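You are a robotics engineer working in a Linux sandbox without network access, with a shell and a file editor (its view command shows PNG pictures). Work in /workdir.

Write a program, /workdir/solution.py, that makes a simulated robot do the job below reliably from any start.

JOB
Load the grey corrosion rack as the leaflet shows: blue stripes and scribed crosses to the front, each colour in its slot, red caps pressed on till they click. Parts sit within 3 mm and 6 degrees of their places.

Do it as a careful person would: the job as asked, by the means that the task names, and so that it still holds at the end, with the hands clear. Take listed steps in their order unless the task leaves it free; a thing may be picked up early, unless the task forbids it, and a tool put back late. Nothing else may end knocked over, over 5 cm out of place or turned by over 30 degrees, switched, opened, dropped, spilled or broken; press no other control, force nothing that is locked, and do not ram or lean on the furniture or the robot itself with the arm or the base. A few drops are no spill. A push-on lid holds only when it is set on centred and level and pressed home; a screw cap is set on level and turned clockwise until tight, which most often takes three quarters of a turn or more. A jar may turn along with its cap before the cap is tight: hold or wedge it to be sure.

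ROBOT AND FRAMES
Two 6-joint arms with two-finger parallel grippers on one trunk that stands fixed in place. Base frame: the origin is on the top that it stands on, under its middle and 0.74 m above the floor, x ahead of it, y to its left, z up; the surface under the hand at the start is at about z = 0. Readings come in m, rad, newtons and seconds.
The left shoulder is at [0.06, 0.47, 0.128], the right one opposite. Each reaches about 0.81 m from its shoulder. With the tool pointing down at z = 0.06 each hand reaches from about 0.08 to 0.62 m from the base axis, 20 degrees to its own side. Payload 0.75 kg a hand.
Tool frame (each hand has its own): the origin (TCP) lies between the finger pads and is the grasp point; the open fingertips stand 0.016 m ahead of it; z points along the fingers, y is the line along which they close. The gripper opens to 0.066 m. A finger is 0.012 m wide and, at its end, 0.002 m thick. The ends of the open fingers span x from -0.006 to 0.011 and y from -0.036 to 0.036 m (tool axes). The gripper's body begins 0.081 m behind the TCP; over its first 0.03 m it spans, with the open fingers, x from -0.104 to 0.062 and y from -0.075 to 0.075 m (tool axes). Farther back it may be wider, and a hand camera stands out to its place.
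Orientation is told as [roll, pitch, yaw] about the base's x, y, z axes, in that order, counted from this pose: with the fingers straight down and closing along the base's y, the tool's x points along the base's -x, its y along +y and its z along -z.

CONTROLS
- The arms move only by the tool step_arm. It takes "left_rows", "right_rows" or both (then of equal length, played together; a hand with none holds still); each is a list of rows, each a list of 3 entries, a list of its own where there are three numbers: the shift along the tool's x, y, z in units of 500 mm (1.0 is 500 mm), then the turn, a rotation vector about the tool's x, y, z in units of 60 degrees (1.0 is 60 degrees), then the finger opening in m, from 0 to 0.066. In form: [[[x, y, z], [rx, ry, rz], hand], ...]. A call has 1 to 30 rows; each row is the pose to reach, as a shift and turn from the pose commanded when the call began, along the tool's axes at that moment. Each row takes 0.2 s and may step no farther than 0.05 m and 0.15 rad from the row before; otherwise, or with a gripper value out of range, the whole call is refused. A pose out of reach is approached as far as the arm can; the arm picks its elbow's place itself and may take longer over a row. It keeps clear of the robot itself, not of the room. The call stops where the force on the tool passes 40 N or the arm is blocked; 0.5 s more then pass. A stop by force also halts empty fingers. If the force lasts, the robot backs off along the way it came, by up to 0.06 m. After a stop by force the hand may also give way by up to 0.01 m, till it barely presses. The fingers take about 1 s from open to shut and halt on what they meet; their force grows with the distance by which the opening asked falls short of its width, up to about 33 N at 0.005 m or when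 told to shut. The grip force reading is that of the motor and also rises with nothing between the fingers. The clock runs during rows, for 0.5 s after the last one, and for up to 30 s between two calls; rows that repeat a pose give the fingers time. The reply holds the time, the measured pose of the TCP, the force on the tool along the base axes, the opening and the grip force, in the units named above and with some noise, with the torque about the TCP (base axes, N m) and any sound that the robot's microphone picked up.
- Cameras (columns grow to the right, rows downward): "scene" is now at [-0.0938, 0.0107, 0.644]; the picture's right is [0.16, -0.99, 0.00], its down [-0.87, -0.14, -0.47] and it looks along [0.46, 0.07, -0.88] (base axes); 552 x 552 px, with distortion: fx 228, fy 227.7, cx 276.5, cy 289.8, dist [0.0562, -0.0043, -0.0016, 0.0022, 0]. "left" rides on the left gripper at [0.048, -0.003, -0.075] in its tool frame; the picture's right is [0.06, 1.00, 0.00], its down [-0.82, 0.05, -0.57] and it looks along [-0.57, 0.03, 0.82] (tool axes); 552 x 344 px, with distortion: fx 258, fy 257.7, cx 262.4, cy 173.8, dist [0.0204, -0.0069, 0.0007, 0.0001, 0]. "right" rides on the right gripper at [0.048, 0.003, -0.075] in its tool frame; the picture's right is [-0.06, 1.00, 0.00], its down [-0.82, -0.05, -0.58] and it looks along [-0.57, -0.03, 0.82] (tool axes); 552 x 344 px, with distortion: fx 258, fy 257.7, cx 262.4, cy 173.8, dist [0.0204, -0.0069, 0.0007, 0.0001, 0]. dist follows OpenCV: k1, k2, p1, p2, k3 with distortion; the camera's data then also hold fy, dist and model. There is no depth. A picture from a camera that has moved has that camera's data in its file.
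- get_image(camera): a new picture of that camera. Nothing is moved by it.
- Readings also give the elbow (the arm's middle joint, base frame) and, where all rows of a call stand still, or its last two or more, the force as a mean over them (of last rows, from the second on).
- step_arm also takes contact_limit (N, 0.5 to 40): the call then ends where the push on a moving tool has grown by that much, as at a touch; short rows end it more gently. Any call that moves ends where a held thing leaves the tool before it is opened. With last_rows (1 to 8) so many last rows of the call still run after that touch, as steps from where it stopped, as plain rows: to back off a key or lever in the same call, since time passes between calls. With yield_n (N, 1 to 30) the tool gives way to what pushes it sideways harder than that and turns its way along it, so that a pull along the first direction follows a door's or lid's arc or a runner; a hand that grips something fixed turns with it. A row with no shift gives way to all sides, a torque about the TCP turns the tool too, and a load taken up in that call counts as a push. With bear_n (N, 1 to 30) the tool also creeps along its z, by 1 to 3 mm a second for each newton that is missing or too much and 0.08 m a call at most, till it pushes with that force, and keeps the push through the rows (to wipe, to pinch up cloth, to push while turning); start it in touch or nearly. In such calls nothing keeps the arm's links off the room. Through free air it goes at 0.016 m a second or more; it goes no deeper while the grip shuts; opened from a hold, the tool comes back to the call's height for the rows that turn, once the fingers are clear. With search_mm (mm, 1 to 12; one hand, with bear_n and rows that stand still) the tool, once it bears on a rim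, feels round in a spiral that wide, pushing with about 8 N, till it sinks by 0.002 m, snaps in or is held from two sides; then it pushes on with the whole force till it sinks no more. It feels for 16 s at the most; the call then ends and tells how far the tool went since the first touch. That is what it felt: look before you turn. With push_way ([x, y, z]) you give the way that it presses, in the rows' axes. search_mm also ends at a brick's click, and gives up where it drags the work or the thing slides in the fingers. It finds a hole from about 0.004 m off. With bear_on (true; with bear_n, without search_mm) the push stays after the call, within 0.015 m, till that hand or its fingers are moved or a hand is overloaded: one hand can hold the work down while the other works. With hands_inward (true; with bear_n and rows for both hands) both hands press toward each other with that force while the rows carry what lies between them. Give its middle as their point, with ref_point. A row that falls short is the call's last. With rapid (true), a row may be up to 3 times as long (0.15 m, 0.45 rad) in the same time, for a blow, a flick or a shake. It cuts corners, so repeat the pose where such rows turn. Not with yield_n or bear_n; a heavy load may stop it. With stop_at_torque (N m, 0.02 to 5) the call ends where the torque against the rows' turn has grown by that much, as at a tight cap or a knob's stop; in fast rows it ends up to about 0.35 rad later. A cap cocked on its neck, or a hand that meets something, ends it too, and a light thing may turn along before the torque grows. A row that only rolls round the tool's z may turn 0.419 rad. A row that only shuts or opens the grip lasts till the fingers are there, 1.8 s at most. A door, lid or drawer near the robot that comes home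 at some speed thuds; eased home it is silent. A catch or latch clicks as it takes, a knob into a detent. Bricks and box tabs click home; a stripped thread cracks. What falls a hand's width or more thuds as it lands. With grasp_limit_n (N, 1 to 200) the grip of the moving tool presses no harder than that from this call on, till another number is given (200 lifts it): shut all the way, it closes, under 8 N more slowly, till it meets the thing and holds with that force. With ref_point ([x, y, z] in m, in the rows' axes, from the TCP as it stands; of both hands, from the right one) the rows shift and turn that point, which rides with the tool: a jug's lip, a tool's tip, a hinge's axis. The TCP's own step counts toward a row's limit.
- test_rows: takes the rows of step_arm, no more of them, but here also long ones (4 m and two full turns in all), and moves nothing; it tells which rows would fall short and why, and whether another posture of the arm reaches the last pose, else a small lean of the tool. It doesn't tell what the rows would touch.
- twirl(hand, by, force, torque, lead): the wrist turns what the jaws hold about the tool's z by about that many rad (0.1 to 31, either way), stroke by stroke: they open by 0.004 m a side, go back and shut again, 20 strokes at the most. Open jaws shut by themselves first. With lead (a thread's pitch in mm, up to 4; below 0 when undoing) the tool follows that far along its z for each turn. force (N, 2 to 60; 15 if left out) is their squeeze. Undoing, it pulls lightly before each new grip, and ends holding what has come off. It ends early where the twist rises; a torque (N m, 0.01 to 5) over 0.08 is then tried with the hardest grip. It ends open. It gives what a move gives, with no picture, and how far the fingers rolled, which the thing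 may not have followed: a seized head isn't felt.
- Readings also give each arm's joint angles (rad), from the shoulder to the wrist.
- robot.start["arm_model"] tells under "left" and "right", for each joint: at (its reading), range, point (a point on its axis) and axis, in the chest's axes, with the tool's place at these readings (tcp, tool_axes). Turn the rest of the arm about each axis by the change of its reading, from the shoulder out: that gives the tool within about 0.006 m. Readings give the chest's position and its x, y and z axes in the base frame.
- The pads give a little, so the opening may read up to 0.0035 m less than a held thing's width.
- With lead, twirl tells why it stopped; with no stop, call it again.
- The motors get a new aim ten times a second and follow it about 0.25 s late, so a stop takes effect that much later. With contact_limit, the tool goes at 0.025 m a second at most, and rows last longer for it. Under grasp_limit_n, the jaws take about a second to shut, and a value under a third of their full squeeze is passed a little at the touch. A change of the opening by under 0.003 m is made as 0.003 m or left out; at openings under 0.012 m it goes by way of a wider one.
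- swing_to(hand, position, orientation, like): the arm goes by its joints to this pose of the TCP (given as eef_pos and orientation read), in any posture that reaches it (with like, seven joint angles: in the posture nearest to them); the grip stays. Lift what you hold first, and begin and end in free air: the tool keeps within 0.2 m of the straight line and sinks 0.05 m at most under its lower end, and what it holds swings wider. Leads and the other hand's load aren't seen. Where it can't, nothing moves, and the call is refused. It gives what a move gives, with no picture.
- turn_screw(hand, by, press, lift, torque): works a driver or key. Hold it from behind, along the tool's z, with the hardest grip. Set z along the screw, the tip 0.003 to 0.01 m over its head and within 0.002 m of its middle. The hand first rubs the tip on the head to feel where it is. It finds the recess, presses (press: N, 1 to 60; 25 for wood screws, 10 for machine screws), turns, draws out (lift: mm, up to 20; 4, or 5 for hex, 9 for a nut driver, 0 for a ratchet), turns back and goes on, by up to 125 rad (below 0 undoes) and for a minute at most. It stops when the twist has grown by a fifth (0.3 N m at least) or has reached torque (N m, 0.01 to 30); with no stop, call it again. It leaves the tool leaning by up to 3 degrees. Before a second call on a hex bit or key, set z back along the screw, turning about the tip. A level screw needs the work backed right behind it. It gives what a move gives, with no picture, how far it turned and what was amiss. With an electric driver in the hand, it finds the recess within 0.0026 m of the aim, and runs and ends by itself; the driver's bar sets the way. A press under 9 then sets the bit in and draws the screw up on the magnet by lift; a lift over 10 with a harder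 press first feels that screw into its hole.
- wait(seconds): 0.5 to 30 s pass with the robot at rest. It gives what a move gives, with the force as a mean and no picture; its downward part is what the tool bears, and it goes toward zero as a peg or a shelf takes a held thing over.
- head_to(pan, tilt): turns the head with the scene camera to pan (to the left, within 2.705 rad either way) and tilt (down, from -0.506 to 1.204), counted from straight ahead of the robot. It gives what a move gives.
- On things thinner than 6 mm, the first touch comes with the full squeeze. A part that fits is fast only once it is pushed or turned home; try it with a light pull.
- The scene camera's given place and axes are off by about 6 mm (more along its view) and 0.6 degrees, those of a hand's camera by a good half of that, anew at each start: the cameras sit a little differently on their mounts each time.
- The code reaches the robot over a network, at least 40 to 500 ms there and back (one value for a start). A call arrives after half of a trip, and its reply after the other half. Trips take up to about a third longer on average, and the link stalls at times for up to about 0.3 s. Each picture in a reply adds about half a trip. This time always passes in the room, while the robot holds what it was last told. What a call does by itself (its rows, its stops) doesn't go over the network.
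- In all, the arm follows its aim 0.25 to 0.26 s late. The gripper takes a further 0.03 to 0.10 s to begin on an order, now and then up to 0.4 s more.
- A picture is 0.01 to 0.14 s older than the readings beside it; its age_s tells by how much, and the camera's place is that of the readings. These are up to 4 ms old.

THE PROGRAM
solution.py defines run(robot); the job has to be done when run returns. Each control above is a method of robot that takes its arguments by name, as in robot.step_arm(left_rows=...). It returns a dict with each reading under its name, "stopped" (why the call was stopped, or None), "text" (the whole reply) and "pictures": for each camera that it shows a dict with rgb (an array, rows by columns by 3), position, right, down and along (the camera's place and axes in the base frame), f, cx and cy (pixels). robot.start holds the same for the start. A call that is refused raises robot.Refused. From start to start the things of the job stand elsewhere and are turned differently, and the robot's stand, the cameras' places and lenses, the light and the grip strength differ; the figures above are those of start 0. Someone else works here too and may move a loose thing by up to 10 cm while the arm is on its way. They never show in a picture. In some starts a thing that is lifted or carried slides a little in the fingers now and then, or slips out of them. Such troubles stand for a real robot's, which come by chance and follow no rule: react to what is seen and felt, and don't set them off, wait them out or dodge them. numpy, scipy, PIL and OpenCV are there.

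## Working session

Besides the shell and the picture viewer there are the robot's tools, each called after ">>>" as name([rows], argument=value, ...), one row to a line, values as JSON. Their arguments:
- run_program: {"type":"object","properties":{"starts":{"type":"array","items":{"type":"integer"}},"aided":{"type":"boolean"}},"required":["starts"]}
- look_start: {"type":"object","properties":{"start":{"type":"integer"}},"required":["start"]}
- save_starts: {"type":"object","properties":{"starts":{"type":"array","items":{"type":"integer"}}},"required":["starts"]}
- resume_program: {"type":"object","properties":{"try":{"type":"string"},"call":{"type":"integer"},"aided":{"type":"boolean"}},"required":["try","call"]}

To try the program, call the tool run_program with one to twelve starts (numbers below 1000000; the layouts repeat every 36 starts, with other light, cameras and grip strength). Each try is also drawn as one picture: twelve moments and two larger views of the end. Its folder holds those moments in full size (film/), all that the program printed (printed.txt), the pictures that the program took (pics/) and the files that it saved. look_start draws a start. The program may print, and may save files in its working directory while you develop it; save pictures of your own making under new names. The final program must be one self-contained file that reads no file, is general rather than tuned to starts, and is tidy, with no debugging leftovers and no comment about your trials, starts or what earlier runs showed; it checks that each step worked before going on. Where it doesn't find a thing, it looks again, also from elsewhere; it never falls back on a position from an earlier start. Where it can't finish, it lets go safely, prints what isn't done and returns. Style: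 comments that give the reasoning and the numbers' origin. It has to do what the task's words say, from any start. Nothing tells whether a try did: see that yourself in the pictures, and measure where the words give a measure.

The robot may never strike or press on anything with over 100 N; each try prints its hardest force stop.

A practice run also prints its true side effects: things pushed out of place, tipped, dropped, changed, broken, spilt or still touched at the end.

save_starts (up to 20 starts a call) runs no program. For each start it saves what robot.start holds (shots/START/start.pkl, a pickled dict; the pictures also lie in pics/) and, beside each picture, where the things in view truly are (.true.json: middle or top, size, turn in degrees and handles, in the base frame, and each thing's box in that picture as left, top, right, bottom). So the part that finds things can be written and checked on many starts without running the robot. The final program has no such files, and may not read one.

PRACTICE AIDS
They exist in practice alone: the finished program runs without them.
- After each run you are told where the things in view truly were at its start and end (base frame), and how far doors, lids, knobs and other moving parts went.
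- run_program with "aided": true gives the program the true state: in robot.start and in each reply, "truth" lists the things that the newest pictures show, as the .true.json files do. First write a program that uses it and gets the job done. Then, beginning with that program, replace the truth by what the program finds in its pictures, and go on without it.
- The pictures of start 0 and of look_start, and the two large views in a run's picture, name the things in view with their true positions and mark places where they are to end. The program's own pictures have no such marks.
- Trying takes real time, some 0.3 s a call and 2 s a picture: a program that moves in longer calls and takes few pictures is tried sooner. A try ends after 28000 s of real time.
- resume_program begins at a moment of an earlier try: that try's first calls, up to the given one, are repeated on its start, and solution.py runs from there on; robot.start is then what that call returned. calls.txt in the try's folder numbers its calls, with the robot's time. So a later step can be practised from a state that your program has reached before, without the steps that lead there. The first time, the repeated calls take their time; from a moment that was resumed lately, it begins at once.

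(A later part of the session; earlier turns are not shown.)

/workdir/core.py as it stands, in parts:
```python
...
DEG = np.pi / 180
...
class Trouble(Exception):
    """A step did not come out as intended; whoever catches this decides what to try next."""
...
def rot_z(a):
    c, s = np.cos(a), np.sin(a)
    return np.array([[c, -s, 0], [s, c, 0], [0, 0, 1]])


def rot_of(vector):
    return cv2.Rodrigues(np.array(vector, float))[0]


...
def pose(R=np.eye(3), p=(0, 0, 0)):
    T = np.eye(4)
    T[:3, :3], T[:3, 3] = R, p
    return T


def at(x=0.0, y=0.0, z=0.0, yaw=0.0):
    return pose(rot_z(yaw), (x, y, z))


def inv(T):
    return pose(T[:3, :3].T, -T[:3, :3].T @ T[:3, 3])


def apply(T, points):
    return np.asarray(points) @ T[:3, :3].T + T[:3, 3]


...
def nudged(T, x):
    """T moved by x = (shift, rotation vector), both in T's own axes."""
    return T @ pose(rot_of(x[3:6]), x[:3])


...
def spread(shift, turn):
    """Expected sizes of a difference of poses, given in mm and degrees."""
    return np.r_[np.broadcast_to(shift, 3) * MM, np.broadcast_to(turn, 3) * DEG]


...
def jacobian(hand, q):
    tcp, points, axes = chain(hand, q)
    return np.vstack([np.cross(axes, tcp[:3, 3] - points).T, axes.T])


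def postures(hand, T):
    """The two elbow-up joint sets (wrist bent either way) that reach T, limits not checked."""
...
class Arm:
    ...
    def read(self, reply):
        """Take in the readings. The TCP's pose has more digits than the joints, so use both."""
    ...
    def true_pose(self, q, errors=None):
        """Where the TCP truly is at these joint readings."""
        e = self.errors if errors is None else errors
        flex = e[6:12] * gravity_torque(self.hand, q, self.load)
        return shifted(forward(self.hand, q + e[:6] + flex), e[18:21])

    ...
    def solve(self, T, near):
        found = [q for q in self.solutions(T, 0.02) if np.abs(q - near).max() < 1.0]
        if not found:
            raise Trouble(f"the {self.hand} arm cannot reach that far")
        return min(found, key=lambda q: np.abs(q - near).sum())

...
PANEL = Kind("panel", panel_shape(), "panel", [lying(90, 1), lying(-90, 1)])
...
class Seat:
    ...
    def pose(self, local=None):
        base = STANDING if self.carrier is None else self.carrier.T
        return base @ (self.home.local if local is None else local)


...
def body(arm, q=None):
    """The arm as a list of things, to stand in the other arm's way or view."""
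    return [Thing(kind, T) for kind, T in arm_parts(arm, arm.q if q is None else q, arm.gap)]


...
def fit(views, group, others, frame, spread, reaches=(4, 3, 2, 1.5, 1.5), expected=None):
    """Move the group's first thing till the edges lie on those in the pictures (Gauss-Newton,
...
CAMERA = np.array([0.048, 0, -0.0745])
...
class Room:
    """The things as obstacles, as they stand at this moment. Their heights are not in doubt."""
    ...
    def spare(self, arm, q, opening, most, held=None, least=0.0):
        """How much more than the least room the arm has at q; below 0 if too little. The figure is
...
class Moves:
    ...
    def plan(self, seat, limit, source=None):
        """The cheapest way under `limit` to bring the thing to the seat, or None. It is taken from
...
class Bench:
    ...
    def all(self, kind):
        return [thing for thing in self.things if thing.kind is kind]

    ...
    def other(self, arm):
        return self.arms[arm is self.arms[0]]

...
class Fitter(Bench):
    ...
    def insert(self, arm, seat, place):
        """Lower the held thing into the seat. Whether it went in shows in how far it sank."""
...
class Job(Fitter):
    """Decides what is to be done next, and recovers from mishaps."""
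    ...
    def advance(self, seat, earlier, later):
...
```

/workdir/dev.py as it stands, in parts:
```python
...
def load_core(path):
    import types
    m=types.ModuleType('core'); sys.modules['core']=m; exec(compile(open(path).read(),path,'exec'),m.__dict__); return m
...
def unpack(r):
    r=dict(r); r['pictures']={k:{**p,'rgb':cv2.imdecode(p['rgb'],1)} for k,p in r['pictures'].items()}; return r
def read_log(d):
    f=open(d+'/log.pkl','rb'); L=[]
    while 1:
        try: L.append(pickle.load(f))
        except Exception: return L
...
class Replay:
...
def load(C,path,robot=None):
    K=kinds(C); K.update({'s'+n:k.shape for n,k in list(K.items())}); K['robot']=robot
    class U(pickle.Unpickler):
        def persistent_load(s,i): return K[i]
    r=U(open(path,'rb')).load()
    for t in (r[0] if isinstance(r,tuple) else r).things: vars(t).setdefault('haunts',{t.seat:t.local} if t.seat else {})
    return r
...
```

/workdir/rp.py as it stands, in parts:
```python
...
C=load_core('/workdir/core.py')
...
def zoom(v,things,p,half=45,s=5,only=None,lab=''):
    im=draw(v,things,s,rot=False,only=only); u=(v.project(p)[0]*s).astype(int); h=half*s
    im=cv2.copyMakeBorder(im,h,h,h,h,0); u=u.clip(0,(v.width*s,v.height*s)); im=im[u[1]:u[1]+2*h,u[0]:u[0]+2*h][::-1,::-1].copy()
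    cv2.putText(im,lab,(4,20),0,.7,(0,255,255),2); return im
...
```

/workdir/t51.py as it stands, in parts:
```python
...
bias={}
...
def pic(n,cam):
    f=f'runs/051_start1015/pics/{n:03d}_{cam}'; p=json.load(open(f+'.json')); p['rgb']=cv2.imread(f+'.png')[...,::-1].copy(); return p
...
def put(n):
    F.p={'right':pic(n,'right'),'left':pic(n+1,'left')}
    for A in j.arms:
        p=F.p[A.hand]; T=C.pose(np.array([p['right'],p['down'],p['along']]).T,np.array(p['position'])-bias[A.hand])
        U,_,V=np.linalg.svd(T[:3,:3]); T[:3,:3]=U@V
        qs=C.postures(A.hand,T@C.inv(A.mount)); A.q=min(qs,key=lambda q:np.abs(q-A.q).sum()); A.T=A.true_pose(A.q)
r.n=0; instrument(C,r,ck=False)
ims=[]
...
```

```bash
cd /workdir
python - <<'E'
s=open('t51.py').read()
i=s.index("r.n=0; instrument")
open('t53.py','w').write(s[:i]+'''
def q_of(n,hand):
    A=next(x for x in j.arms if x.hand==hand); p=pic(n,hand)
    T=C.pose(np.array([p['right'],p['down'],p['along']]).T,np.array(p['position'])-bias[hand]); U,_,V=np.linalg.svd(T[:3,:3]); T[:3,:3]=U@V
    qs=[q for q in C.postures(hand,T@C.inv(A.mount)) if np.all(q>C.JOINT_LOW) and np.all(q<C.JOINT_HIGH)]
    print(n,hand,p['position'],[q.round(2).tolist() for q in qs],'tcp',(T@C.inv(A.mount))[:3,3]*1e3,'z',(T@C.inv(A.mount))[:3,2].round(2).tolist()); return A,qs
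R_,qr=q_of(1626,'right'); L_,ql=q_of(1644,'left'); q_of(1620,'left'); q_of(1643,'right')
for q in qr:
    for d in (0,0.06):
        T=R_.true_pose(q)@C.at(z=d); q2=R_.solve(T,q); J=C.jacobian('right',q2)
        print(d,q2.round(2).tolist(),'force per Nm',np.abs(np.linalg.inv(J.T)[:3]).max(0).round(1).tolist())
        for qq in ql: print('   spare',C.Room(C.body(L_,qq),-1.0).spare(R_,q2,0.002,0.1))
''')
E
python t53.py 2>&1 | tail; grep -n -A22 "^def body\|^def ladder" core.py | head -70; sed -n '1540,1560p' runs/051_start1015/calls.txt | tr '\n' ';'
```

```text
1620 left [0.3566, 0.0617, 0.234] [[-0.95, 0.69, 0.73, -0.16, 1.61, 0.61], [-0.95, 0.69, 0.73, 2.99, -1.61, -2.53]] tcp [355.5  -0.5 169.2] z [-0.07, -0.18, -0.98]
1643 right [0.3487, -0.2265, 0.2146] [[0.37, 0.03, 2.15, 1.1, 1.11, 1.51], [0.37, 0.03, 2.15, -2.04, -1.11, -1.63]] tcp [ 320.2 -198.2  134.7] z [-0.17, 0.79, -0.59]
0 [1.05, 0.84, 0.86, 0.88, 1.06, 1.85] force per Nm [1.5, 4.5, 8.6, 1.9, 2.6, 4.2]
   spare -0.010285260683186335
0.06 [1.12, 1.02, 0.65, 0.85, 1.04, 1.94] force per Nm [1.5, 6.7, 13.2, 3.1, 3.7, 6.2]
   spare -0.012085473119676563
0 [1.05, 0.84, 0.86, -2.26, -1.06, -1.29] force per Nm [1.5, 4.5, 8.6, 1.9, 2.6, 4.2]
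   spare -0.010285260683186335
0.06 [1.12, 1.02, 0.64, -2.29, -1.04, -1.2] force per Nm [1.5, 6.8, 13.4, 3.1, 3.8, 6.3]
   spare -0.011961859719124075
793:def body(arm, q=None):
794-    """The arm as a list of things, to stand in the other arm's way or view."""
795-    return [Thing(kind, T) for kind, T in arm_parts(arm, arm.q if q is None else q, arm.gap)]
796-
797-
798-# ----------------------------------------------------------------------------------------------
799-# Pictures: colours, and fitting the models' edges to them
800-# ----------------------------------------------------------------------------------------------
801-
802-PANEL_COLOURS = ("red", "yellow", "green", "black")
803-
804-
805-def ramp(x, low, high):
806-    return np.clip((x - low) / (high - low), 0, 1)
807-
808-
809-class View:
810-    """A picture with its camera's lens and pose T; `free` marks the pixels that may be used."""
811-
812-    def __init__(self, picture):
813-        self.height, self.width = picture["rgb"].shape[:2]
814-        self.focal = np.array([picture["f"], picture.get("fy", picture["f"])])
815-        self.centre = np.array([picture["cx"], picture["cy"]])
--
1547:def ladder(arm, q, room=None):
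1548-    """Postures that lead up from q, edging away from what is in the way. They may start in a
1549-    tight place, but do not make it tighter."""
1550-    spare = lambda n: room.spare(arm, n, arm.gap, TRAVEL_ROOM, arm.held, -np.inf) if room else TRAVEL_ROOM
1551-    rungs, spares = [q], [spare(q)]
1552-    while arm.true_pose(rungs[-1])[2, 3] < CEILING:
1553-        options = []
1554-        for drift in [np.zeros(3)] + [rot_z(a * DEG)[:, 0] * 0.02 for a in range(0, 360, 45)]:
1555-            n = step_up(arm, rungs[-1], drift)
1556-            if n is not None:
1557-                options.append((min(spare(n), spare((n + rungs[-1]) / 2) + 4 * MM) - 0.1 * np.linalg.norm(drift), n))
1558-                if not drift.any() and options[0][0] >= min(TRAVEL_ROOM - 1e-6, spares[-1] - 0.5 * MM):
1559-                    break
1560-        if not options or max(o[0] for o in options) < min(spares[0], 2 * MM) - 3 * MM:
1561-            break
1562-        rungs.append(max(options, key=lambda option: option[0])[1])
1563-        spares.append(spare(rungs[-1]))
1564-    return rungs
1565-
1566-
1567-def crossing(arm, start, goal, room):
1568-    """Postures that lead up from the start, across as low as is free, and down to the goal. An
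1569-    empty hand crosses above the loose parts if it can, in case one of them has been moved."""
1540 2637.4 s get_image;1541 2637.6 s get_image;1542 2639.3 s step_arm;1543 2640.7 s step_arm;1544 2642.9 s step_arm;1545 2644.1 s wait;1546 2644.2 s get_image;1547 2644.4 s get_image;1548 2650.7 s step_arm;1549 2652.2 s step_arm;1550 2657.5 s step_arm;1551 2658.6 s wait;1552 2658.8 s get_image;1553 2660.1 s step_arm;1554 2662.1 s step_arm;1555 2663.6 s step_arm;1556 2665.8 s step_arm;1557 2667.1 s step_arm;1558 2668.0 s swing_to;1559 2668.8 s swing_to;1560 2669.9 s step_arm;
```

```bash
cd /workdir && md5sum solution.py core.py v/final_a.py && grep -n "in_seat\|self.watch(\|def watch" src/*.py && ls -d runs/04[2-9]* | tr '\n' ' ' && cat smoke.py && cat tpa.sh
```

```text
c62137af038a75a45f5ee70de78dcbc0  solution.py
c62137af038a75a45f5ee70de78dcbc0  core.py
c62137af038a75a45f5ee70de78dcbc0  v/final_a.py
src/p8_job.py:80:            return self.in_seat([view], thing) > FOUND - 0.2 * bool(held)
src/p8_job.py:106:    def in_seat(self, views, thing):
src/p8_job.py:138:        if carrier and carrier.kind in (ROD, TUBE) and self.in_seat(views, carrier) < FOUND - 0.2:
src/p8_job.py:257:    def watch(self, arm, points, busy, ways):
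src/p8_job.py:277:            self.watch(arm, sights, busy + [plan.put.q], ways)
src/p8_job.py:288:            self.watch(arm, sights, [plan.put.q], ways)
src/p8_job.py:360:        self.watch(arm, sights, ladder(arm, q)[::-3] + [q], heading(R[:, 1]) + np.array([0, np.pi]))
src/p8_job.py:362:        self.in_seat(self.stereo(arm, cap.seat)[0], cap.carrier)
runs/042_start56 runs/042_start57 runs/042_start58 runs/042_start59 runs/042_start60 runs/042_start61 runs/042_start62 runs/042_start63 runs/043_start64 runs/043_start65 runs/043_start66 runs/043_start67 runs/044_start66 runs/045_start64 runs/046_start68 runs/046_start69 runs/046_start70 runs/046_start71 runs/047_start74 runs/047_start77 runs/047_start80 runs/047_start83 runs/048_start77 runs/049_start80 """replay a run with the present code and instrumentation till it diverges"""
from dev import *
d=os.path.abspath('runs/'+sys.argv[1]); C=load_core('/workdir/core.py'); os.makedirs('/tmp/smoke',exist_ok=True); os.chdir('/tmp/smoke')
r=Replay(d); G['out']=open('trace.txt','w'); instrument(C,r); C.print=lambda *a:T('PRINT',*a)
try: C.run(r)
except End as e: print('END',e)
#!/bin/bash
cp core.py v/core_tp.py; for k in "$@"; do echo $k; done | CORE=v/core_tp.py xargs -P2 -I{} sh -c 'timeout 280 python tp.py {} || echo {} TIMEOUT' 2>&1
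```

```bash
cd /workdir && cat > t54.py <<'E'
"""t54.py RUN...: single against multi-start lean fit on logged cap / funnel steps"""
from dev import *
import time
for run in sys.argv[1:]:
    d=f'runs/{run}'; O=load_core(d+'/core_used.py'); O.print=lambda *a:None
    L=read_log(d); one=O.Job.in_seat; cur={}
    def in_seat(s,views,thing):
        if thing.kind not in (O.ROD,O.TUBE): return one(s,views,thing)
        T0=thing.T; sh=one(s,views,thing); T1=thing.T; res=[]
        piv=T0@O.at(z=thing.seat.home.depth/2); top=(0,0,thing.shape.corners[:,2].max()); home=thing.seat.pose()
        t=time.process_time()
        for a in range(0,360,60):
            thing.T=O.nudged(piv,np.r_[0,0,0,O.rot_z(a*O.DEG)[:,0]*2*O.DEG])@O.inv(piv)@T0
            res.append((one(s,views,thing),thing.T))
        b,Tb=max(res,key=lambda r:r[0]); thing.T=T1
        rel=lambda T:((O.apply(T,top)-O.apply(home,top))[:2]*1e3).round(1).tolist()
        print(run[-2:],cur['r'].n,thing.kind.name,f'{sh:.2f}',rel(T1),f'{b:.2f}',rel(Tb),f'gain {b-sh:.2f} d {np.linalg.norm(O.apply(T1,top)-O.apply(Tb,top))*1e3:.1f} cpu {time.process_time()-t:.2f}',flush=True)
        return sh
    O.Job.in_seat=in_seat
    for f in sorted(glob.glob(d+'/ck*.pkl')):
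        r=Replay.__new__(Replay); r.L=L; r.n=int(f[-8:-4]); r.start=unpack(L[0][2]); r.clock=0; r.real={}; cur['r']=r
        j,a=load(O,f,r)
        if not a or a[0].kind not in (O.CAP,O.FUNNEL): continue
        try: j.advance(*a)
        except O.Trouble as e: print(run[-2:],r.n,'TROUBLE',e)
        except End as e: print(run[-2:],'END',e)
E
(ls -d runs/042_* runs/043_* runs/046_* runs/047_* | sed 's/runs\///' | xargs -P2 -n1 timeout 250 python t54.py > v/lean.txt 2>&1) ; wc -l v/lean.txt; grep -c gain v/lean.txt; grep -v gain v/lean.txt | head -20; awk '/gain/{for(i=1;i<=NF;i++){if($i=="d")d=$(i+1)}; if(d>0.7)print}' v/lean.txt | sort -s -k1,1n | head -70
```

```text
227 v/lean.txt
187
65 271 TROUBLE the funnel is not where it was
66 975 TROUBLE the funnel lies otherwise than it seemed
Traceback (most recent call last):
  File "/workdir/t54.py", line 5, in <module>
    d=f'runs/{run}'; O=load_core(d+'/core_used.py'); O.print=lambda *a:None
                       ~~~~~~~~~^^^^^^^^^^^^^^^^^^^
  File "/workdir/dev.py", line 9, in load_core
    m=types.ModuleType('core'); sys.modules['core']=m; exec(compile(open(path).read(),path,'exec'),m.__dict__); return m
                                                                    ~~~~^^^^^^
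FileNotFoundError: [Errno 2] No such file or directory: 'runs/046_start68/core_used.py'
66 1003 TROUBLE the tube is not home in its seat
Traceback (most recent call last):
  File "/workdir/t54.py", line 5, in <module>
    d=f'runs/{run}'; O=load_core(d+'/core_used.py'); O.print=lambda *a:None
                       ~~~~~~~~~^^^^^^^^^^^^^^^^^^^
  File "/workdir/dev.py", line 9, in load_core
    m=types.ModuleType('core'); sys.modules['core']=m; exec(compile(open(path).read(),path,'exec'),m.__dict__); return m
                                                                    ~~~~^^^^^^
FileNotFoundError: [Errno 2] No such file or directory: 'runs/046_start69/core_used.py'
Traceback (most recent call last):
56 161 rod 0.75 [1.1, 0.3] 0.74 [0.8, -0.6] gain -0.01 d 1.0 cpu 0.15
56 187 rod 0.50 [0.2, 0.7] 0.60 [-1.1, 0.6] gain 0.10 d 1.2 cpu 0.17
56 207 rod 0.79 [0.0, 0.5] 0.82 [-0.0, -0.6] gain 0.03 d 1.1 cpu 0.17
56 296 tube 0.70 [0.2, -0.5] 0.71 [-0.7, -0.9] gain 0.01 d 1.0 cpu 0.18
56 324 tube 0.75 [-0.4, -1.1] 0.82 [-0.0, -2.7] gain 0.07 d 1.7 cpu 0.18
57 186 rod 0.69 [0.9, -0.1] 0.72 [0.8, 1.8] gain 0.03 d 1.9 cpu 0.17
57 196 rod 0.63 [0.8, 0.1] 0.62 [0.4, -1.3] gain -0.01 d 1.5 cpu 0.17
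57 206 rod 0.74 [0.9, -0.6] 0.72 [0.1, -1.2] gain -0.03 d 1.0 cpu 0.16
57 333 tube 0.76 [-1.2, -0.2] 0.71 [-1.3, -1.1] gain -0.05 d 1.0 cpu 0.18
57 347 tube 0.76 [0.6, -0.4] 0.76 [1.5, 0.3] gain 0.01 d 1.2 cpu 0.18
57 378 tube 0.71 [1.0, -0.6] 0.75 [1.0, -1.5] gain 0.04 d 0.9 cpu 0.16
58 159 rod 0.78 [0.8, 0.4] 0.79 [0.8, 1.9] gain 0.01 d 1.5 cpu 0.16
58 204 rod 0.70 [0.7, -0.0] 0.72 [0.7, 2.5] gain 0.03 d 2.6 cpu 0.15
58 212 rod 0.79 [0.6, -1.0] 0.81 [0.5, -2.4] gain 0.02 d 1.4 cpu 0.15
58 222 rod 0.84 [1.0, -0.2] 0.79 [1.3, 0.5] gain -0.04 d 0.8 cpu 0.16
58 307 tube 0.76 [1.1, -0.5] 0.81 [1.8, 0.3] gain 0.05 d 1.0 cpu 0.18
58 336 tube 0.70 [1.6, -0.5] 0.77 [2.8, -1.9] gain 0.07 d 1.9 cpu 0.17
59 142 rod 0.75 [0.0, 0.4] 0.73 [0.7, 1.5] gain -0.03 d 1.3 cpu 0.16
59 199 rod 0.76 [-0.4, 0.5] 0.80 [-1.1, -0.4] gain 0.04 d 1.1 cpu 0.17
59 283 tube 0.65 [-0.3, 0.2] 0.69 [-1.2, 1.9] gain 0.04 d 1.9 cpu 0.17
59 303 tube 0.78 [-0.4, -0.1] 0.78 [-0.4, 0.9] gain 0.00 d 1.0 cpu 0.18
59 310 tube 0.71 [-0.2, -0.2] 0.90 [-0.2, -2.3] gain 0.19 d 2.2 cpu 0.19
60 141 rod 0.76 [0.4, 0.2] 0.73 [1.7, 1.3] gain -0.03 d 1.7 cpu 0.17
60 148 rod 0.77 [0.3, 0.4] 0.73 [0.7, 1.7] gain -0.04 d 1.4 cpu 0.16
60 182 rod 0.66 [-0.1, -0.6] 0.73 [-0.0, 1.3] gain 0.08 d 1.8 cpu 0.18
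60 191 rod 0.68 [0.2, -0.6] 0.65 [1.3, -1.1] gain -0.03 d 1.2 cpu 0.18
60 288 tube 0.64 [0.0, 0.3] 0.66 [-0.1, -1.9] gain 0.02 d 2.1 cpu 0.16
60 294 tube 0.63 [0.2, 0.3] 0.61 [1.4, -0.9] gain -0.02 d 1.7 cpu 0.19
60 320 tube 0.67 [0.1, -0.4] 0.72 [2.5, -1.5] gain 0.06 d 2.7 cpu 0.18
61 150 rod 0.72 [0.1, 0.5] 0.75 [-0.4, -0.7] gain 0.03 d 1.3 cpu 0.16
61 160 rod 0.79 [0.1, 0.5] 0.79 [-0.3, -0.2] gain 0.00 d 0.8 cpu 0.15
61 180 rod 0.79 [-0.1, -0.7] 0.76 [-0.7, -1.1] gain -0.03 d 0.8 cpu 0.17
61 198 rod 0.80 [-0.6, -0.7] 0.79 [0.1, 0.7] gain -0.01 d 1.5 cpu 0.16
61 288 tube 0.79 [0.1, 0.0] 0.79 [-0.5, -0.8] gain 0.01 d 1.0 cpu 0.15
61 295 tube 0.70 [0.9, -0.5] 0.71 [0.9, -1.5] gain 0.01 d 1.0 cpu 0.18
61 809 tube 0.65 [1.1, 0.9] 0.88 [-0.6, -0.3] gain 0.23 d 2.1 cpu 0.20
61 815 tube 0.77 [1.8, 0.8] 0.78 [2.6, -0.0] gain 0.01 d 1.2 cpu 0.20
62 144 rod 0.74 [0.5, 0.6] 0.79 [1.4, 1.5] gain 0.05 d 1.3 cpu 0.16
62 152 rod 0.74 [0.3, 0.8] 0.78 [1.0, 1.8] gain 0.04 d 1.2 cpu 0.16
62 162 rod 0.74 [-0.2, -0.0] 0.72 [-0.4, -0.9] gain -0.01 d 0.9 cpu 0.16
62 189 rod 0.77 [-1.1, -1.4] 0.72 [-0.2, -3.0] gain -0.05 d 1.8 cpu 0.18
62 199 rod 0.80 [-0.6, -0.6] 0.81 [0.1, 0.1] gain 0.01 d 1.0 cpu 0.17
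62 284 tube 0.84 [1.0, 0.4] 0.79 [1.6, 1.1] gain -0.04 d 0.9 cpu 0.16
62 305 tube 0.71 [0.1, -0.3] 0.78 [-0.5, 0.5] gain 0.07 d 1.0 cpu 0.17
63 148 rod 0.65 [-0.0, -0.2] 0.63 [0.9, 0.7] gain -0.02 d 1.3 cpu 0.17
63 158 rod 0.63 [-0.1, 0.2] 0.61 [0.5, 0.9] gain -0.01 d 0.9 cpu 0.15
63 188 rod 0.71 [-0.8, 0.3] 0.68 [-1.6, 1.5] gain -0.03 d 1.4 cpu 0.17
63 198 rod 0.82 [-0.5, 0.8] 0.81 [0.1, 1.5] gain -0.01 d 0.9 cpu 0.17
63 285 tube 0.71 [0.5, 0.2] 0.78 [1.9, -1.1] gain 0.07 d 1.9 cpu 0.17
63 310 tube 0.79 [0.1, 0.1] 0.89 [1.1, -1.8] gain 0.10 d 2.1 cpu 0.17
64 139 rod 0.76 [-0.2, 0.4] 0.59 [-0.4, 1.4] gain -0.18 d 1.0 cpu 0.16
64 147 rod 0.62 [-0.3, 0.1] 0.67 [-0.9, 1.9] gain 0.05 d 1.9 cpu 0.16
64 185 rod 0.64 [0.4, -0.5] 0.69 [0.1, -2.3] gain 0.05 d 1.8 cpu 0.18
64 193 rod 0.66 [0.3, -1.4] 0.65 [0.7, -3.1] gain -0.01 d 1.8 cpu 0.17
64 204 rod 0.38 [0.8, -1.7] 0.68 [-0.5, 2.8] gain 0.30 d 4.7 cpu 0.17
64 293 tube 0.77 [0.6, -0.8] 0.75 [1.6, -1.4] gain -0.03 d 1.2 cpu 0.18
65 152 rod 0.62 [-0.0, 2.1] 0.70 [1.0, 3.2] gain 0.08 d 1.5 cpu 0.16
65 185 rod 0.63 [0.3, -0.7] 0.67 [0.5, -2.6] gain 0.04 d 2.0 cpu 0.17
65 191 rod 0.67 [0.2, -0.4] 0.67 [-1.7, 0.5] gain -0.00 d 2.0 cpu 0.18
65 201 rod 0.73 [-0.7, 0.7] 0.75 [-0.6, 2.0] gain 0.01 d 1.3 cpu 0.17
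65 306 tube 0.62 [0.2, 1.2] 0.67 [-0.4, 3.2] gain 0.05 d 2.1 cpu 0.17
65 333 tube 0.80 [0.4, -0.2] 0.85 [1.2, -1.7] gain 0.05 d 1.7 cpu 0.19
66 165 rod 0.65 [-1.0, -1.3] 0.72 [-0.1, -2.4] gain 0.07 d 1.3 cpu 0.14
66 197 rod 0.73 [-0.4, 1.1] 0.78 [0.9, 1.9] gain 0.04 d 1.6 cpu 0.16
66 208 rod 0.62 [-0.1, -0.2] 0.62 [0.2, -0.9] gain 0.00 d 0.8 cpu 0.17
66 319 tube 0.66 [0.2, 0.7] 0.70 [-0.6, -1.1] gain 0.04 d 1.9 cpu 0.16
66 326 tube 0.66 [0.8, 1.2] 0.75 [2.0, 2.8] gain 0.09 d 2.0 cpu 0.15
66 348 tube 0.72 [-0.0, -0.2] 0.71 [1.4, -1.8] gain -0.01 d 2.1 cpu 0.16
66 354 tube 0.57 [-0.0, -0.3] 0.65 [1.5, 1.0] gain 0.08 d 2.0 cpu 0.18
66 990 tube 0.32 [1.4, 1.5] 0.38 [2.8, 2.9] gain 0.06 d 2.0 cpu 0.17
```

```bash
cd /workdir && python - <<'E'
s=open('t54.py').read()
s=s.replace("res.append((one(s,views,thing),thing.T))","res.append((O.fit(views,[thing],s.things,piv,O.spread(0.4,(1,1,0.01)),expected=T0)[0],thing.T))")
s=s.replace("        return sh\n","""        if b-sh>0.06 and np.linalg.norm(O.apply(T1,top)-O.apply(Tb,top))>1e-3:
            from rp import zoom
            rows=[]
            for T in (T1,Tb):
                thing.T=T; p=O.apply(T1,np.array(top)*0.8); row=[]
                for v in views:
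                    k=np.linalg.norm(p-v.eye); half=int(258*0.03/k)
                    row.append(cv2.resize(zoom(v,s.things,p,half,max(2,130//half),only=[thing]),(260,260)))
                rows.append(np.hstack(row))
            im=np.vstack(rows); cv2.putText(im,f'{run[-2:]} {cur["r"].n} {sh:.2f} {b:.2f}',(4,20),0,.6,(0,255,255),2); cv2.imwrite(f'v/lean/{run[-2:]}_{cur["r"].n}.png',im); thing.T=T1
        return sh
""").replace("import time\n","import time,rp\n")
open('t54.py','w').write(s)
E
rm -rf v/lean; mkdir v/lean; (ls runs/04[2347]_*/core_used.py | cut -d/ -f2 | xargs -P2 -n1 timeout 250 python t54.py > v/lean.txt 2>&1) ; grep -c gain v/lean.txt; grep -v gain v/lean.txt | head; awk '/gain/{for(i=1;i<=NF;i++){if($i=="d")d=$(i+1); if($i=="gain")g=$(i+1)}; if(d>0.7&&g>0.04)print}' v/lean.txt | sort -s -k1,1n | cut -c1-80; ls v/lean
```

```text
187
65 271 TROUBLE the funnel is not where it was
66 975 TROUBLE the funnel lies otherwise than it seemed
66 1003 TROUBLE the tube is not home in its seat
66 1160 TROUBLE the tube is not home in its seat
77 230 TROUBLE the cap does not go into its seat
77 275 TROUBLE the cap does not go into its seat
80 308 TROUBLE the funnel is not where it was
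77 327 TROUBLE the cap is not home in its seat
56 187 rod 0.50 [0.2, 0.7] 0.56 [-0.5, -0.3] gain 0.07 d 1.2 cpu 0.17
56 296 tube 0.70 [0.2, -0.5] 0.77 [0.2, 0.6] gain 0.07 d 1.1 cpu 0.16
58 307 tube 0.76 [1.1, -0.5] 0.83 [1.7, 0.1] gain 0.07 d 0.8 cpu 0.18
59 283 tube 0.65 [-0.3, 0.2] 0.72 [-0.9, 1.0] gain 0.07 d 1.0 cpu 0.16
59 310 tube 0.71 [-0.2, -0.2] 0.91 [-0.2, -2.0] gain 0.20 d 1.8 cpu 0.18
60 182 rod 0.66 [-0.1, -0.6] 0.70 [-0.3, 1.1] gain 0.05 d 1.7 cpu 0.17
61 809 tube 0.65 [1.1, 0.9] 0.83 [-0.5, -0.2] gain 0.18 d 2.0 cpu 0.20
63 285 tube 0.71 [0.5, 0.2] 0.84 [1.6, -0.9] gain 0.13 d 1.6 cpu 0.19
64 147 rod 0.62 [-0.3, 0.1] 0.72 [-1.0, 1.0] gain 0.09 d 1.1 cpu 0.16
64 185 rod 0.64 [0.4, -0.5] 0.75 [-0.3, -1.5] gain 0.10 d 1.2 cpu 0.17
66 354 tube 0.57 [-0.0, -0.3] 0.65 [1.4, 0.9] gain 0.09 d 1.9 cpu 0.18
67 149 rod 0.42 [-0.1, -0.1] 0.52 [2.3, -0.2] gain 0.10 d 2.5 cpu 0.17
74 204 rod 0.59 [-0.0, 0.7] 0.71 [0.7, 1.2] gain 0.11 d 0.9 cpu 0.16
77 190 rod 0.58 [-0.9, -0.2] 0.65 [1.8, -0.9] gain 0.07 d 2.9 cpu 0.16
77 286 rod 0.57 [-1.7, -0.1] 0.65 [-0.3, -0.5] gain 0.08 d 1.4 cpu 0.17
77 312 rod 0.58 [-2.5, 1.1] 0.68 [-0.6, 0.6] gain 0.10 d 2.0 cpu 0.17
77 342 rod 0.53 [-2.0, 1.1] 0.66 [0.1, -0.3] gain 0.13 d 2.5 cpu 0.18
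77 485 tube 0.51 [0.3, 0.1] 0.59 [1.4, 1.2] gain 0.08 d 1.5 cpu 0.18
77 512 tube 0.63 [0.1, -0.3] 0.74 [1.4, 0.4] gain 0.10 d 1.4 cpu 0.19
56_187.png
56_296.png
59_310.png
61_809.png
63_285.png
64_147.png
64_185.png
66_354.png
67_149.png
77_190.png
77_286.png
77_312.png
77_342.png
77_485.png
77_512.png
```

```bash
cd /workdir && python - <<'E'
import cv2,numpy as np
n='77_190 77_312 77_342 67_149 59_310 61_809'.split()
ims=[cv2.imread(f'v/lean/{k}.png') for k in n]
cv2.imwrite('v/a.png',np.vstack([np.hstack(ims[:3]),np.hstack(ims[3:])]))
E
grep "^77 " v/lean.txt | cut -c1-75
```

```text
77 148 rod 0.67 [0.1, -0.1] 0.69 [0.1, -0.1] gain 0.02 d 0.1 cpu 0.16
77 155 rod 0.64 [-0.2, 0.0] 0.64 [-0.2, 0.0] gain 0.00 d 0.0 cpu 0.15
77 166 rod 0.70 [-0.4, -0.4] 0.70 [-0.4, -0.4] gain 0.00 d 0.0 cpu 0.14
77 190 rod 0.58 [-0.9, -0.2] 0.65 [1.8, -0.9] gain 0.07 d 2.9 cpu 0.16
77 198 rod 0.62 [-1.5, -0.4] 0.66 [-1.5, -0.4] gain 0.04 d 0.0 cpu 0.16
77 205 rod 0.63 [-1.5, -0.2] 0.64 [-1.5, -0.2] gain 0.01 d 0.0 cpu 0.16
77 213 rod 0.61 [-1.6, -0.3] 0.65 [-0.1, -0.5] gain 0.04 d 1.6 cpu 0.16
77 220 rod 0.62 [-2.1, -0.2] 0.63 [-0.2, -0.7] gain 0.01 d 1.9 cpu 0.16
77 226 rod 0.67 [-1.9, -0.1] 0.67 [-1.9, -0.0] gain 0.00 d 0.0 cpu 0.16
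77 230 TROUBLE the cap does not go into its seat
77 235 rod 0.62 [-1.5, -0.3] 0.62 [-1.5, -0.3] gain 0.01 d 0.0 cpu 0.17
77 242 rod 0.62 [-2.0, -0.1] 0.63 [-2.0, -0.1] gain 0.01 d 0.0 cpu 0.17
77 249 rod 0.64 [-1.7, -0.2] 0.63 [-1.7, -0.2] gain -0.01 d 0.0 cpu 0.17
77 256 rod 0.62 [-1.8, -0.0] 0.62 [-1.8, -0.0] gain 0.01 d 0.0 cpu 0.17
77 263 rod 0.60 [-1.8, 0.0] 0.60 [-1.8, 0.1] gain 0.00 d 0.0 cpu 0.18
77 269 rod 0.60 [-1.8, 0.1] 0.63 [-2.2, 0.2] gain 0.02 d 0.3 cpu 0.17
77 275 TROUBLE the cap does not go into its seat
77 280 rod 0.59 [-1.8, -0.1] 0.60 [0.8, -0.8] gain 0.01 d 2.7 cpu 0.17
77 286 rod 0.57 [-1.7, -0.1] 0.65 [-0.3, -0.5] gain 0.08 d 1.4 cpu 0.17
77 293 rod 0.61 [-2.0, -0.2] 0.62 [-1.9, -0.2] gain 0.01 d 0.0 cpu 0.16
77 300 rod 0.63 [-1.8, -0.1] 0.63 [-1.8, -0.1] gain 0.00 d 0.0 cpu 0.17
77 306 rod 0.66 [-1.9, -0.1] 0.66 [-1.9, -0.1] gain 0.00 d 0.0 cpu 0.17
77 312 rod 0.58 [-2.5, 1.1] 0.68 [-0.6, 0.6] gain 0.10 d 2.0 cpu 0.17
77 327 TROUBLE the cap is not home in its seat
77 342 rod 0.53 [-2.0, 1.1] 0.66 [0.1, -0.3] gain 0.13 d 2.5 cpu 0.18
77 351 rod 0.64 [-2.0, 1.2] 0.64 [-2.0, 1.2] gain 0.00 d 0.0 cpu 0.17
77 368 rod 0.64 [-1.4, 0.7] 0.68 [-1.3, 0.6] gain 0.04 d 0.1 cpu 0.18
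77 479 tube 0.69 [-0.1, 0.2] 0.70 [-0.1, 0.2] gain 0.01 d 0.0 cpu 0.15
77 485 tube 0.51 [0.3, 0.1] 0.59 [1.4, 1.2] gain 0.08 d 1.5 cpu 0.18
77 505 tube 0.75 [0.1, -0.1] 0.76 [0.1, -0.2] gain 0.02 d 0.1 cpu 0.17
77 512 tube 0.63 [0.1, -0.3] 0.74 [1.4, 0.4] gain 0.10 d 1.4 cpu 0.19
```

View /workdir/v/a.png

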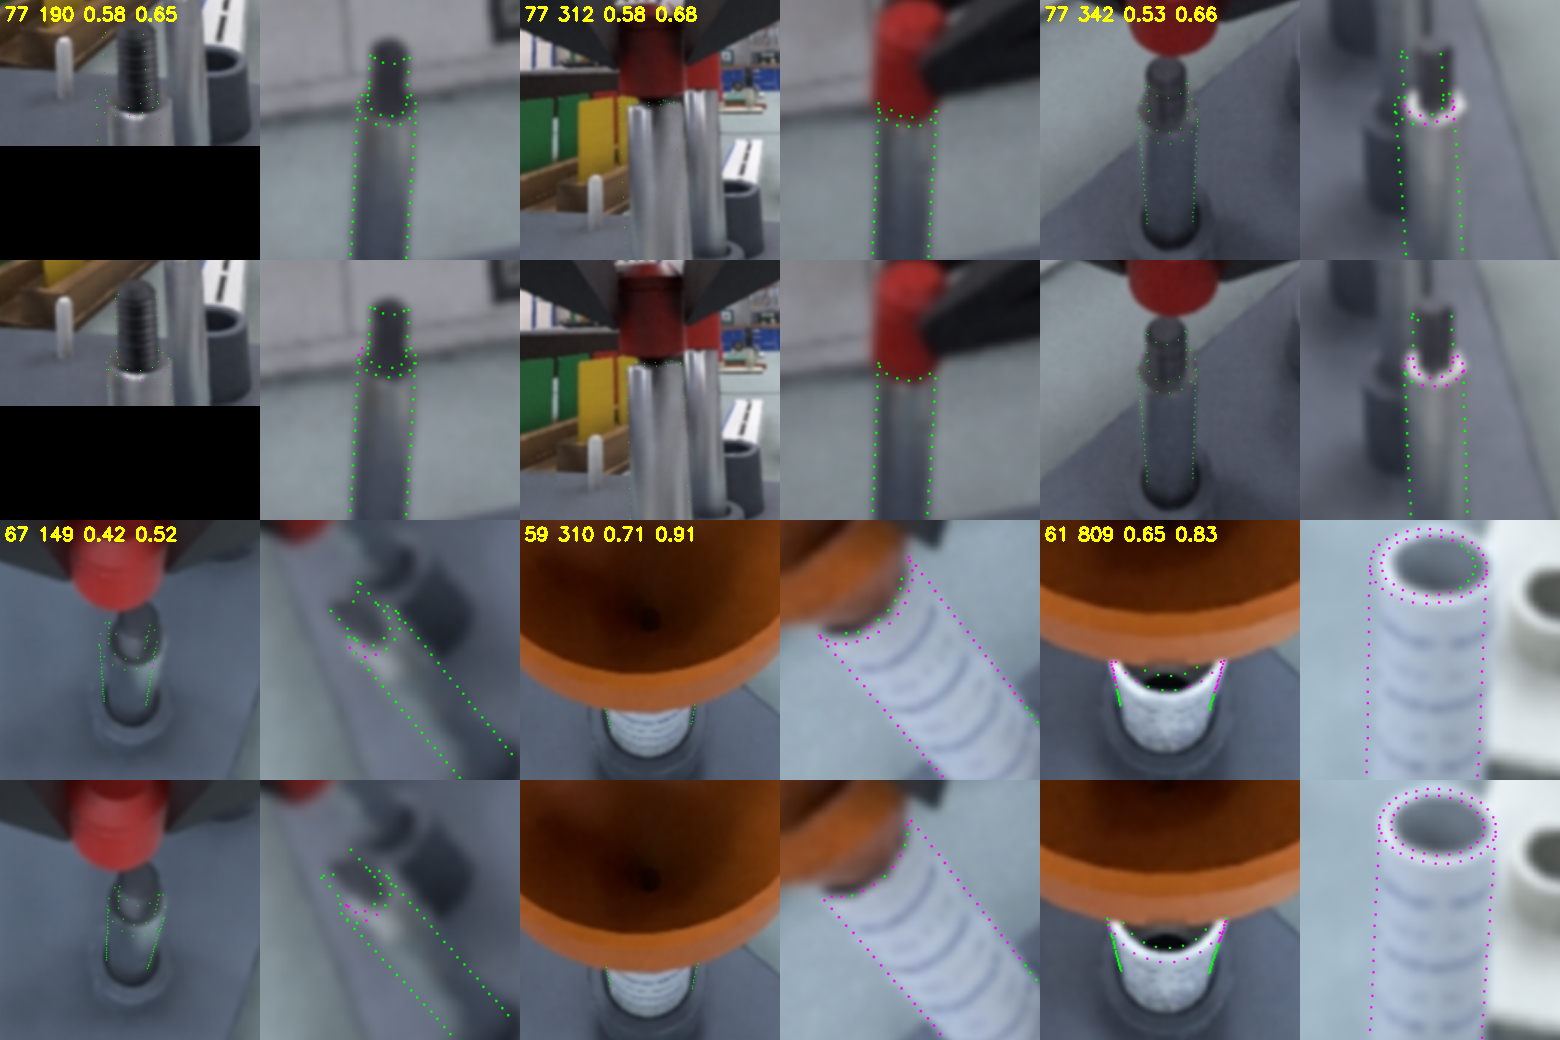

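```bash
cd /workdir && grep -n -A16 "^class Seat" src/*.py | cut -c1-150; grep -l "^class Thing" src/*.py; grep -n "turned" src/p3*.py src/p4*.py | head -5
```

```text
src/p3_things.py:309:class Seat:
src/p3_things.py-310-    """Where a thing of some kind belongs. It is let go at one of the entries and ends at `home`."""
src/p3_things.py-311-
src/p3_things.py-312-    def __init__(self, kind, carrier, local, depth, colour=None, entries=None):
src/p3_things.py-313-        self.kind, self.carrier, self.colour = kind, carrier, colour or kind.colour
src/p3_things.py-314-        self.home = Place(local, depth * MM)
src/p3_things.py-315-        self.entries = entries or [self.home]
src/p3_things.py-316-
src/p3_things.py-317-    def pose(self, local=None):
src/p3_things.py-318-        base = STANDING if self.carrier is None else self.carrier.T
src/p3_things.py-319-        return base @ (self.home.local if local is None else local)
src/p3_things.py-320-
src/p3_things.py-321-
src/p3_things.py-322-def socket(kind, carrier, xy, floor, rim):
src/p3_things.py-323-    return Seat(kind, carrier, at(xy[0] * MM, xy[1] * MM, floor * MM), rim - floor)
src/p3_things.py-324-
src/p3_things.py-325-
src/p3_things.py
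src/p3_things.py:235:    def __init__(self, name, shape, colour, rests=(STANDING,), turned=False, swivel=180):
src/p3_things.py:239:        self.turned = turned        # the same all round its z axis
src/p3_things.py:240:        self.swivel = swivel        # how far it may be turned from facing the robot, degrees
src/p3_things.py:248:ROD = Kind("rod", rod_shape(), None, [STANDING, lying(90, 6)], turned=True)
src/p3_things.py:249:CAP = Kind("cap", cap_shape(), "red", [STANDING, lying(90, 7.4)], turned=True)
```

```bash
cd /workdir && python pa.py <<'E'
@@ 3
        self.local = T if self.carrier is None else inv(self.carrier.T) @ T
====
        local = T if self.carrier is None else inv(self.carrier.T) @ T
        # Each fit builds on the last and would treble its round-off, so the axes are squared up.
        R = local[:3, :3]
        self.local = pose(1.5 * R - 0.5 * R @ R.T @ R, local[:3, 3])
@@ 3
        self.entries = entries or [self.home]
====
        self.entries = entries or [self.home]
        self.poor_views = []        # where the watching camera was when a thing would not go in
@@ 8
        """Measure how a seated thing stands, within the play that its seat leaves it."""
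...
    # ---- putting
====
        """Measure how a seated thing stands, within the play that its seat leaves it. A rod or tube
        may lean by 2 degrees, and a streak of glare on it can pass for its outline. So its fit also
        starts from other leans, which count if they beat the share's own scatter of about 0.05."""
        play = spread(1.0, (0.7, 2, 0.7)) if thing.kind is PANEL else spread(0.4, (1, 1, 0.01))
        before, pivot, results = thing.T, thing.T @ at(z=thing.seat.home.depth / 2), []
        leans = [rot_z(way * DEG)[:, 0] * 2 * DEG for way in range(0, 360, 60) if thing.kind.turned]
        for lean in [np.zeros(3)] + leans:
            thing.T = pivot @ pose(rot_of(lean)) @ inv(pivot) @ before
            share = fit(views, [thing], self.things, pivot, play, expected=before)[0]
            results.append((share - 0.05 * lean.any(), thing.T))
        share, thing.T = max(results, key=lambda result: result[0])
        return share

@@ 8
        raise Trouble(f"the {thing} does not go into its seat")
====
        seat.poor_views.append(apply(self.other(arm).T, CAMERA))
        raise Trouble(f"the {thing} does not go into its seat")
@@ 8
    def watch(self, arm, points, busy, ways):
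====
    def watch(self, arm, points, busy, ways, used=()):
@@ 8
ways, busy, stay=1.5)
====
ways, busy, stay=1.5, used=used)
@@ 8
            self.watch(arm, sights, busy + [plan.put.q], ways)
====
            self.watch(arm, sights, busy + [plan.put.q], ways, seat.poor_views)
@@ 8
            self.watch(arm, sights, [plan.put.q], ways)
====
            self.watch(arm, sights, [plan.put.q], ways, seat.poor_views)
E
diff v/final_a.py core.py; python t52.py 2>&1 | tail -21 | head -7; python t51.py 223 233 240 247 255 262 273 281 289 296 304 313 323 331 338 347 355 362 372 380 388 394 400 409 419 428 436 444 450 457 2>&1 | grep " tip " | cut -c1-100 | sed -n '1p;10p;20p;28,30p'; python smoke.py 024_start12
```

```text
674c674,677
<         self.local = T if self.carrier is None else inv(self.carrier.T) @ T
---
>         local = T if self.carrier is None else inv(self.carrier.T) @ T
>         # Each fit builds on the last and would treble its round-off, so the axes are squared up.
>         R = local[:3, :3]
>         self.local = pose(1.5 * R - 0.5 * R @ R.T @ R, local[:3, 3])
712a716
>         self.poor_views = []        # where the watching camera was when a thing would not go in
2447,2450c2451,2462
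<         """Measure how a seated thing stands, within the play that its seat leaves it."""
<         shift, turn = {BAR: (0.4, 0.15), PANEL: (1.0, (0.7, 2, 0.7))}.get(thing.kind, (0.4, (1, 1, 0.01)))
<         pivot = thing.T @ at(z=thing.seat.home.depth / 2)
<         return fit(views, [thing], self.things, pivot, spread(shift, turn))[0]
---
>         """Measure how a seated thing stands, within the play that its seat leaves it. A rod or tube
>         may lean by 2 degrees, and a streak of glare on it can pass for its outline. So its fit also
>         starts from other leans, which count if they beat the share's own scatter of about 0.05."""
>         play = spread(1.0, (0.7, 2, 0.7)) if thing.kind is PANEL else spread(0.4, (1, 1, 0.01))
>         before, pivot, results = thing.T, thing.T @ at(z=thing.seat.home.depth / 2), []
>         leans = [rot_z(way * DEG)[:, 0] * 2 * DEG for way in range(0, 360, 60) if thing.kind.turned]
>         for lean in [np.zeros(3)] + leans:
>             thing.T = pivot @ pose(rot_of(lean)) @ inv(pivot) @ before
>             share = fit(views, [thing], self.things, pivot, play, expected=before)[0]
>             results.append((share - 0.05 * lean.any(), thing.T))
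>         share, thing.T = max(results, key=lambda result: result[0])
>         return share
2568a2581
>         seat.poor_views.append(apply(self.other(arm).T, CAMERA))
2597c2610
<     def watch(self, arm, points, busy, ways):
---
>     def watch(self, arm, points, busy, ways, used=()):
2600c2613
<         other.watching = self.face(other, points, (0.25, 0.31), 35, ways, busy, stay=1.5)
---
>         other.watching = self.face(other, points, (0.25, 0.31), 35, ways, busy, stay=1.5, used=used)
2617c2630
<             self.watch(arm, sights, busy + [plan.put.q], ways)
---
>             self.watch(arm, sights, busy + [plan.put.q], ways, seat.poor_views)
2628c2641
<             self.watch(arm, sights, [plan.put.q], ways)
---
>             self.watch(arm, sights, [plan.put.q], ways, seat.poor_views)
0 -3 -145.2/0.58 -144.4/0.68 -143.7/0.62 -143.3/0.69 -143.4/0.68 rack y -106.1
0 -2 -143.9/0.64 -143.7/0.69 -143.7/0.67 -143.3/0.68 -143.5/0.68 rack y -106.1
0 -1 -143.5/0.65 -143.5/0.71 -143.5/0.65 -143.2/0.67 -143.4/0.66 rack y -106.1
0 0 -143.2/0.63 -143.3/0.71 -143.4/0.68 -143.1/0.66 -143.3/0.64 rack y -106.1
0 1 -140.0/0.58 -140.1/0.61 -141.7/0.59 -143.0/0.65 -143.3/0.68 rack y -106.1
0 2 -139.0/0.56 -139.3/0.61 -141.3/0.58 -142.8/0.63 -143.2/0.64 rack y -106.1
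0 3 -136.9/0.55 -138.0/0.54 -138.3/0.55 -138.5/0.56 -138.6/0.56 rack y -106.1
223 tip [ 430.1 -143.5  116.4] cap foot [ 430.2 -143.4  135.1] rod axis [-0.1 -1.1 57.3] cap axis [-
296 tip [ 429.7 -143.3  116.2] cap foot [ 431.5 -135.1  127.5] rod axis [ 0.1 -0.9 57.3] cap axis [ 
380 tip [ 430.  -142.9  116. ] cap foot [ 432.  -136.5  126.6] rod axis [ 0.3 -0.9 57.3] cap axis [-
444 tip [ 430.  -143.6  116.5] cap foot [ 431.5 -135.7  129.1] rod axis [ 0.6 -1.5 57.3] cap axis [-
450 tip [ 430.2 -143.5  116.4] cap foot [ 432.1 -139.2  127.1] rod axis [ 0.8 -1.3 57.3] cap axis [-
457 tip [ 430.1 -143.9  116.3] cap foot [ 433.2 -137.8  126.8] rod axis [ 0.7 -1.6 57.3] cap axis [ 
END 79 wanted swing_to None
```

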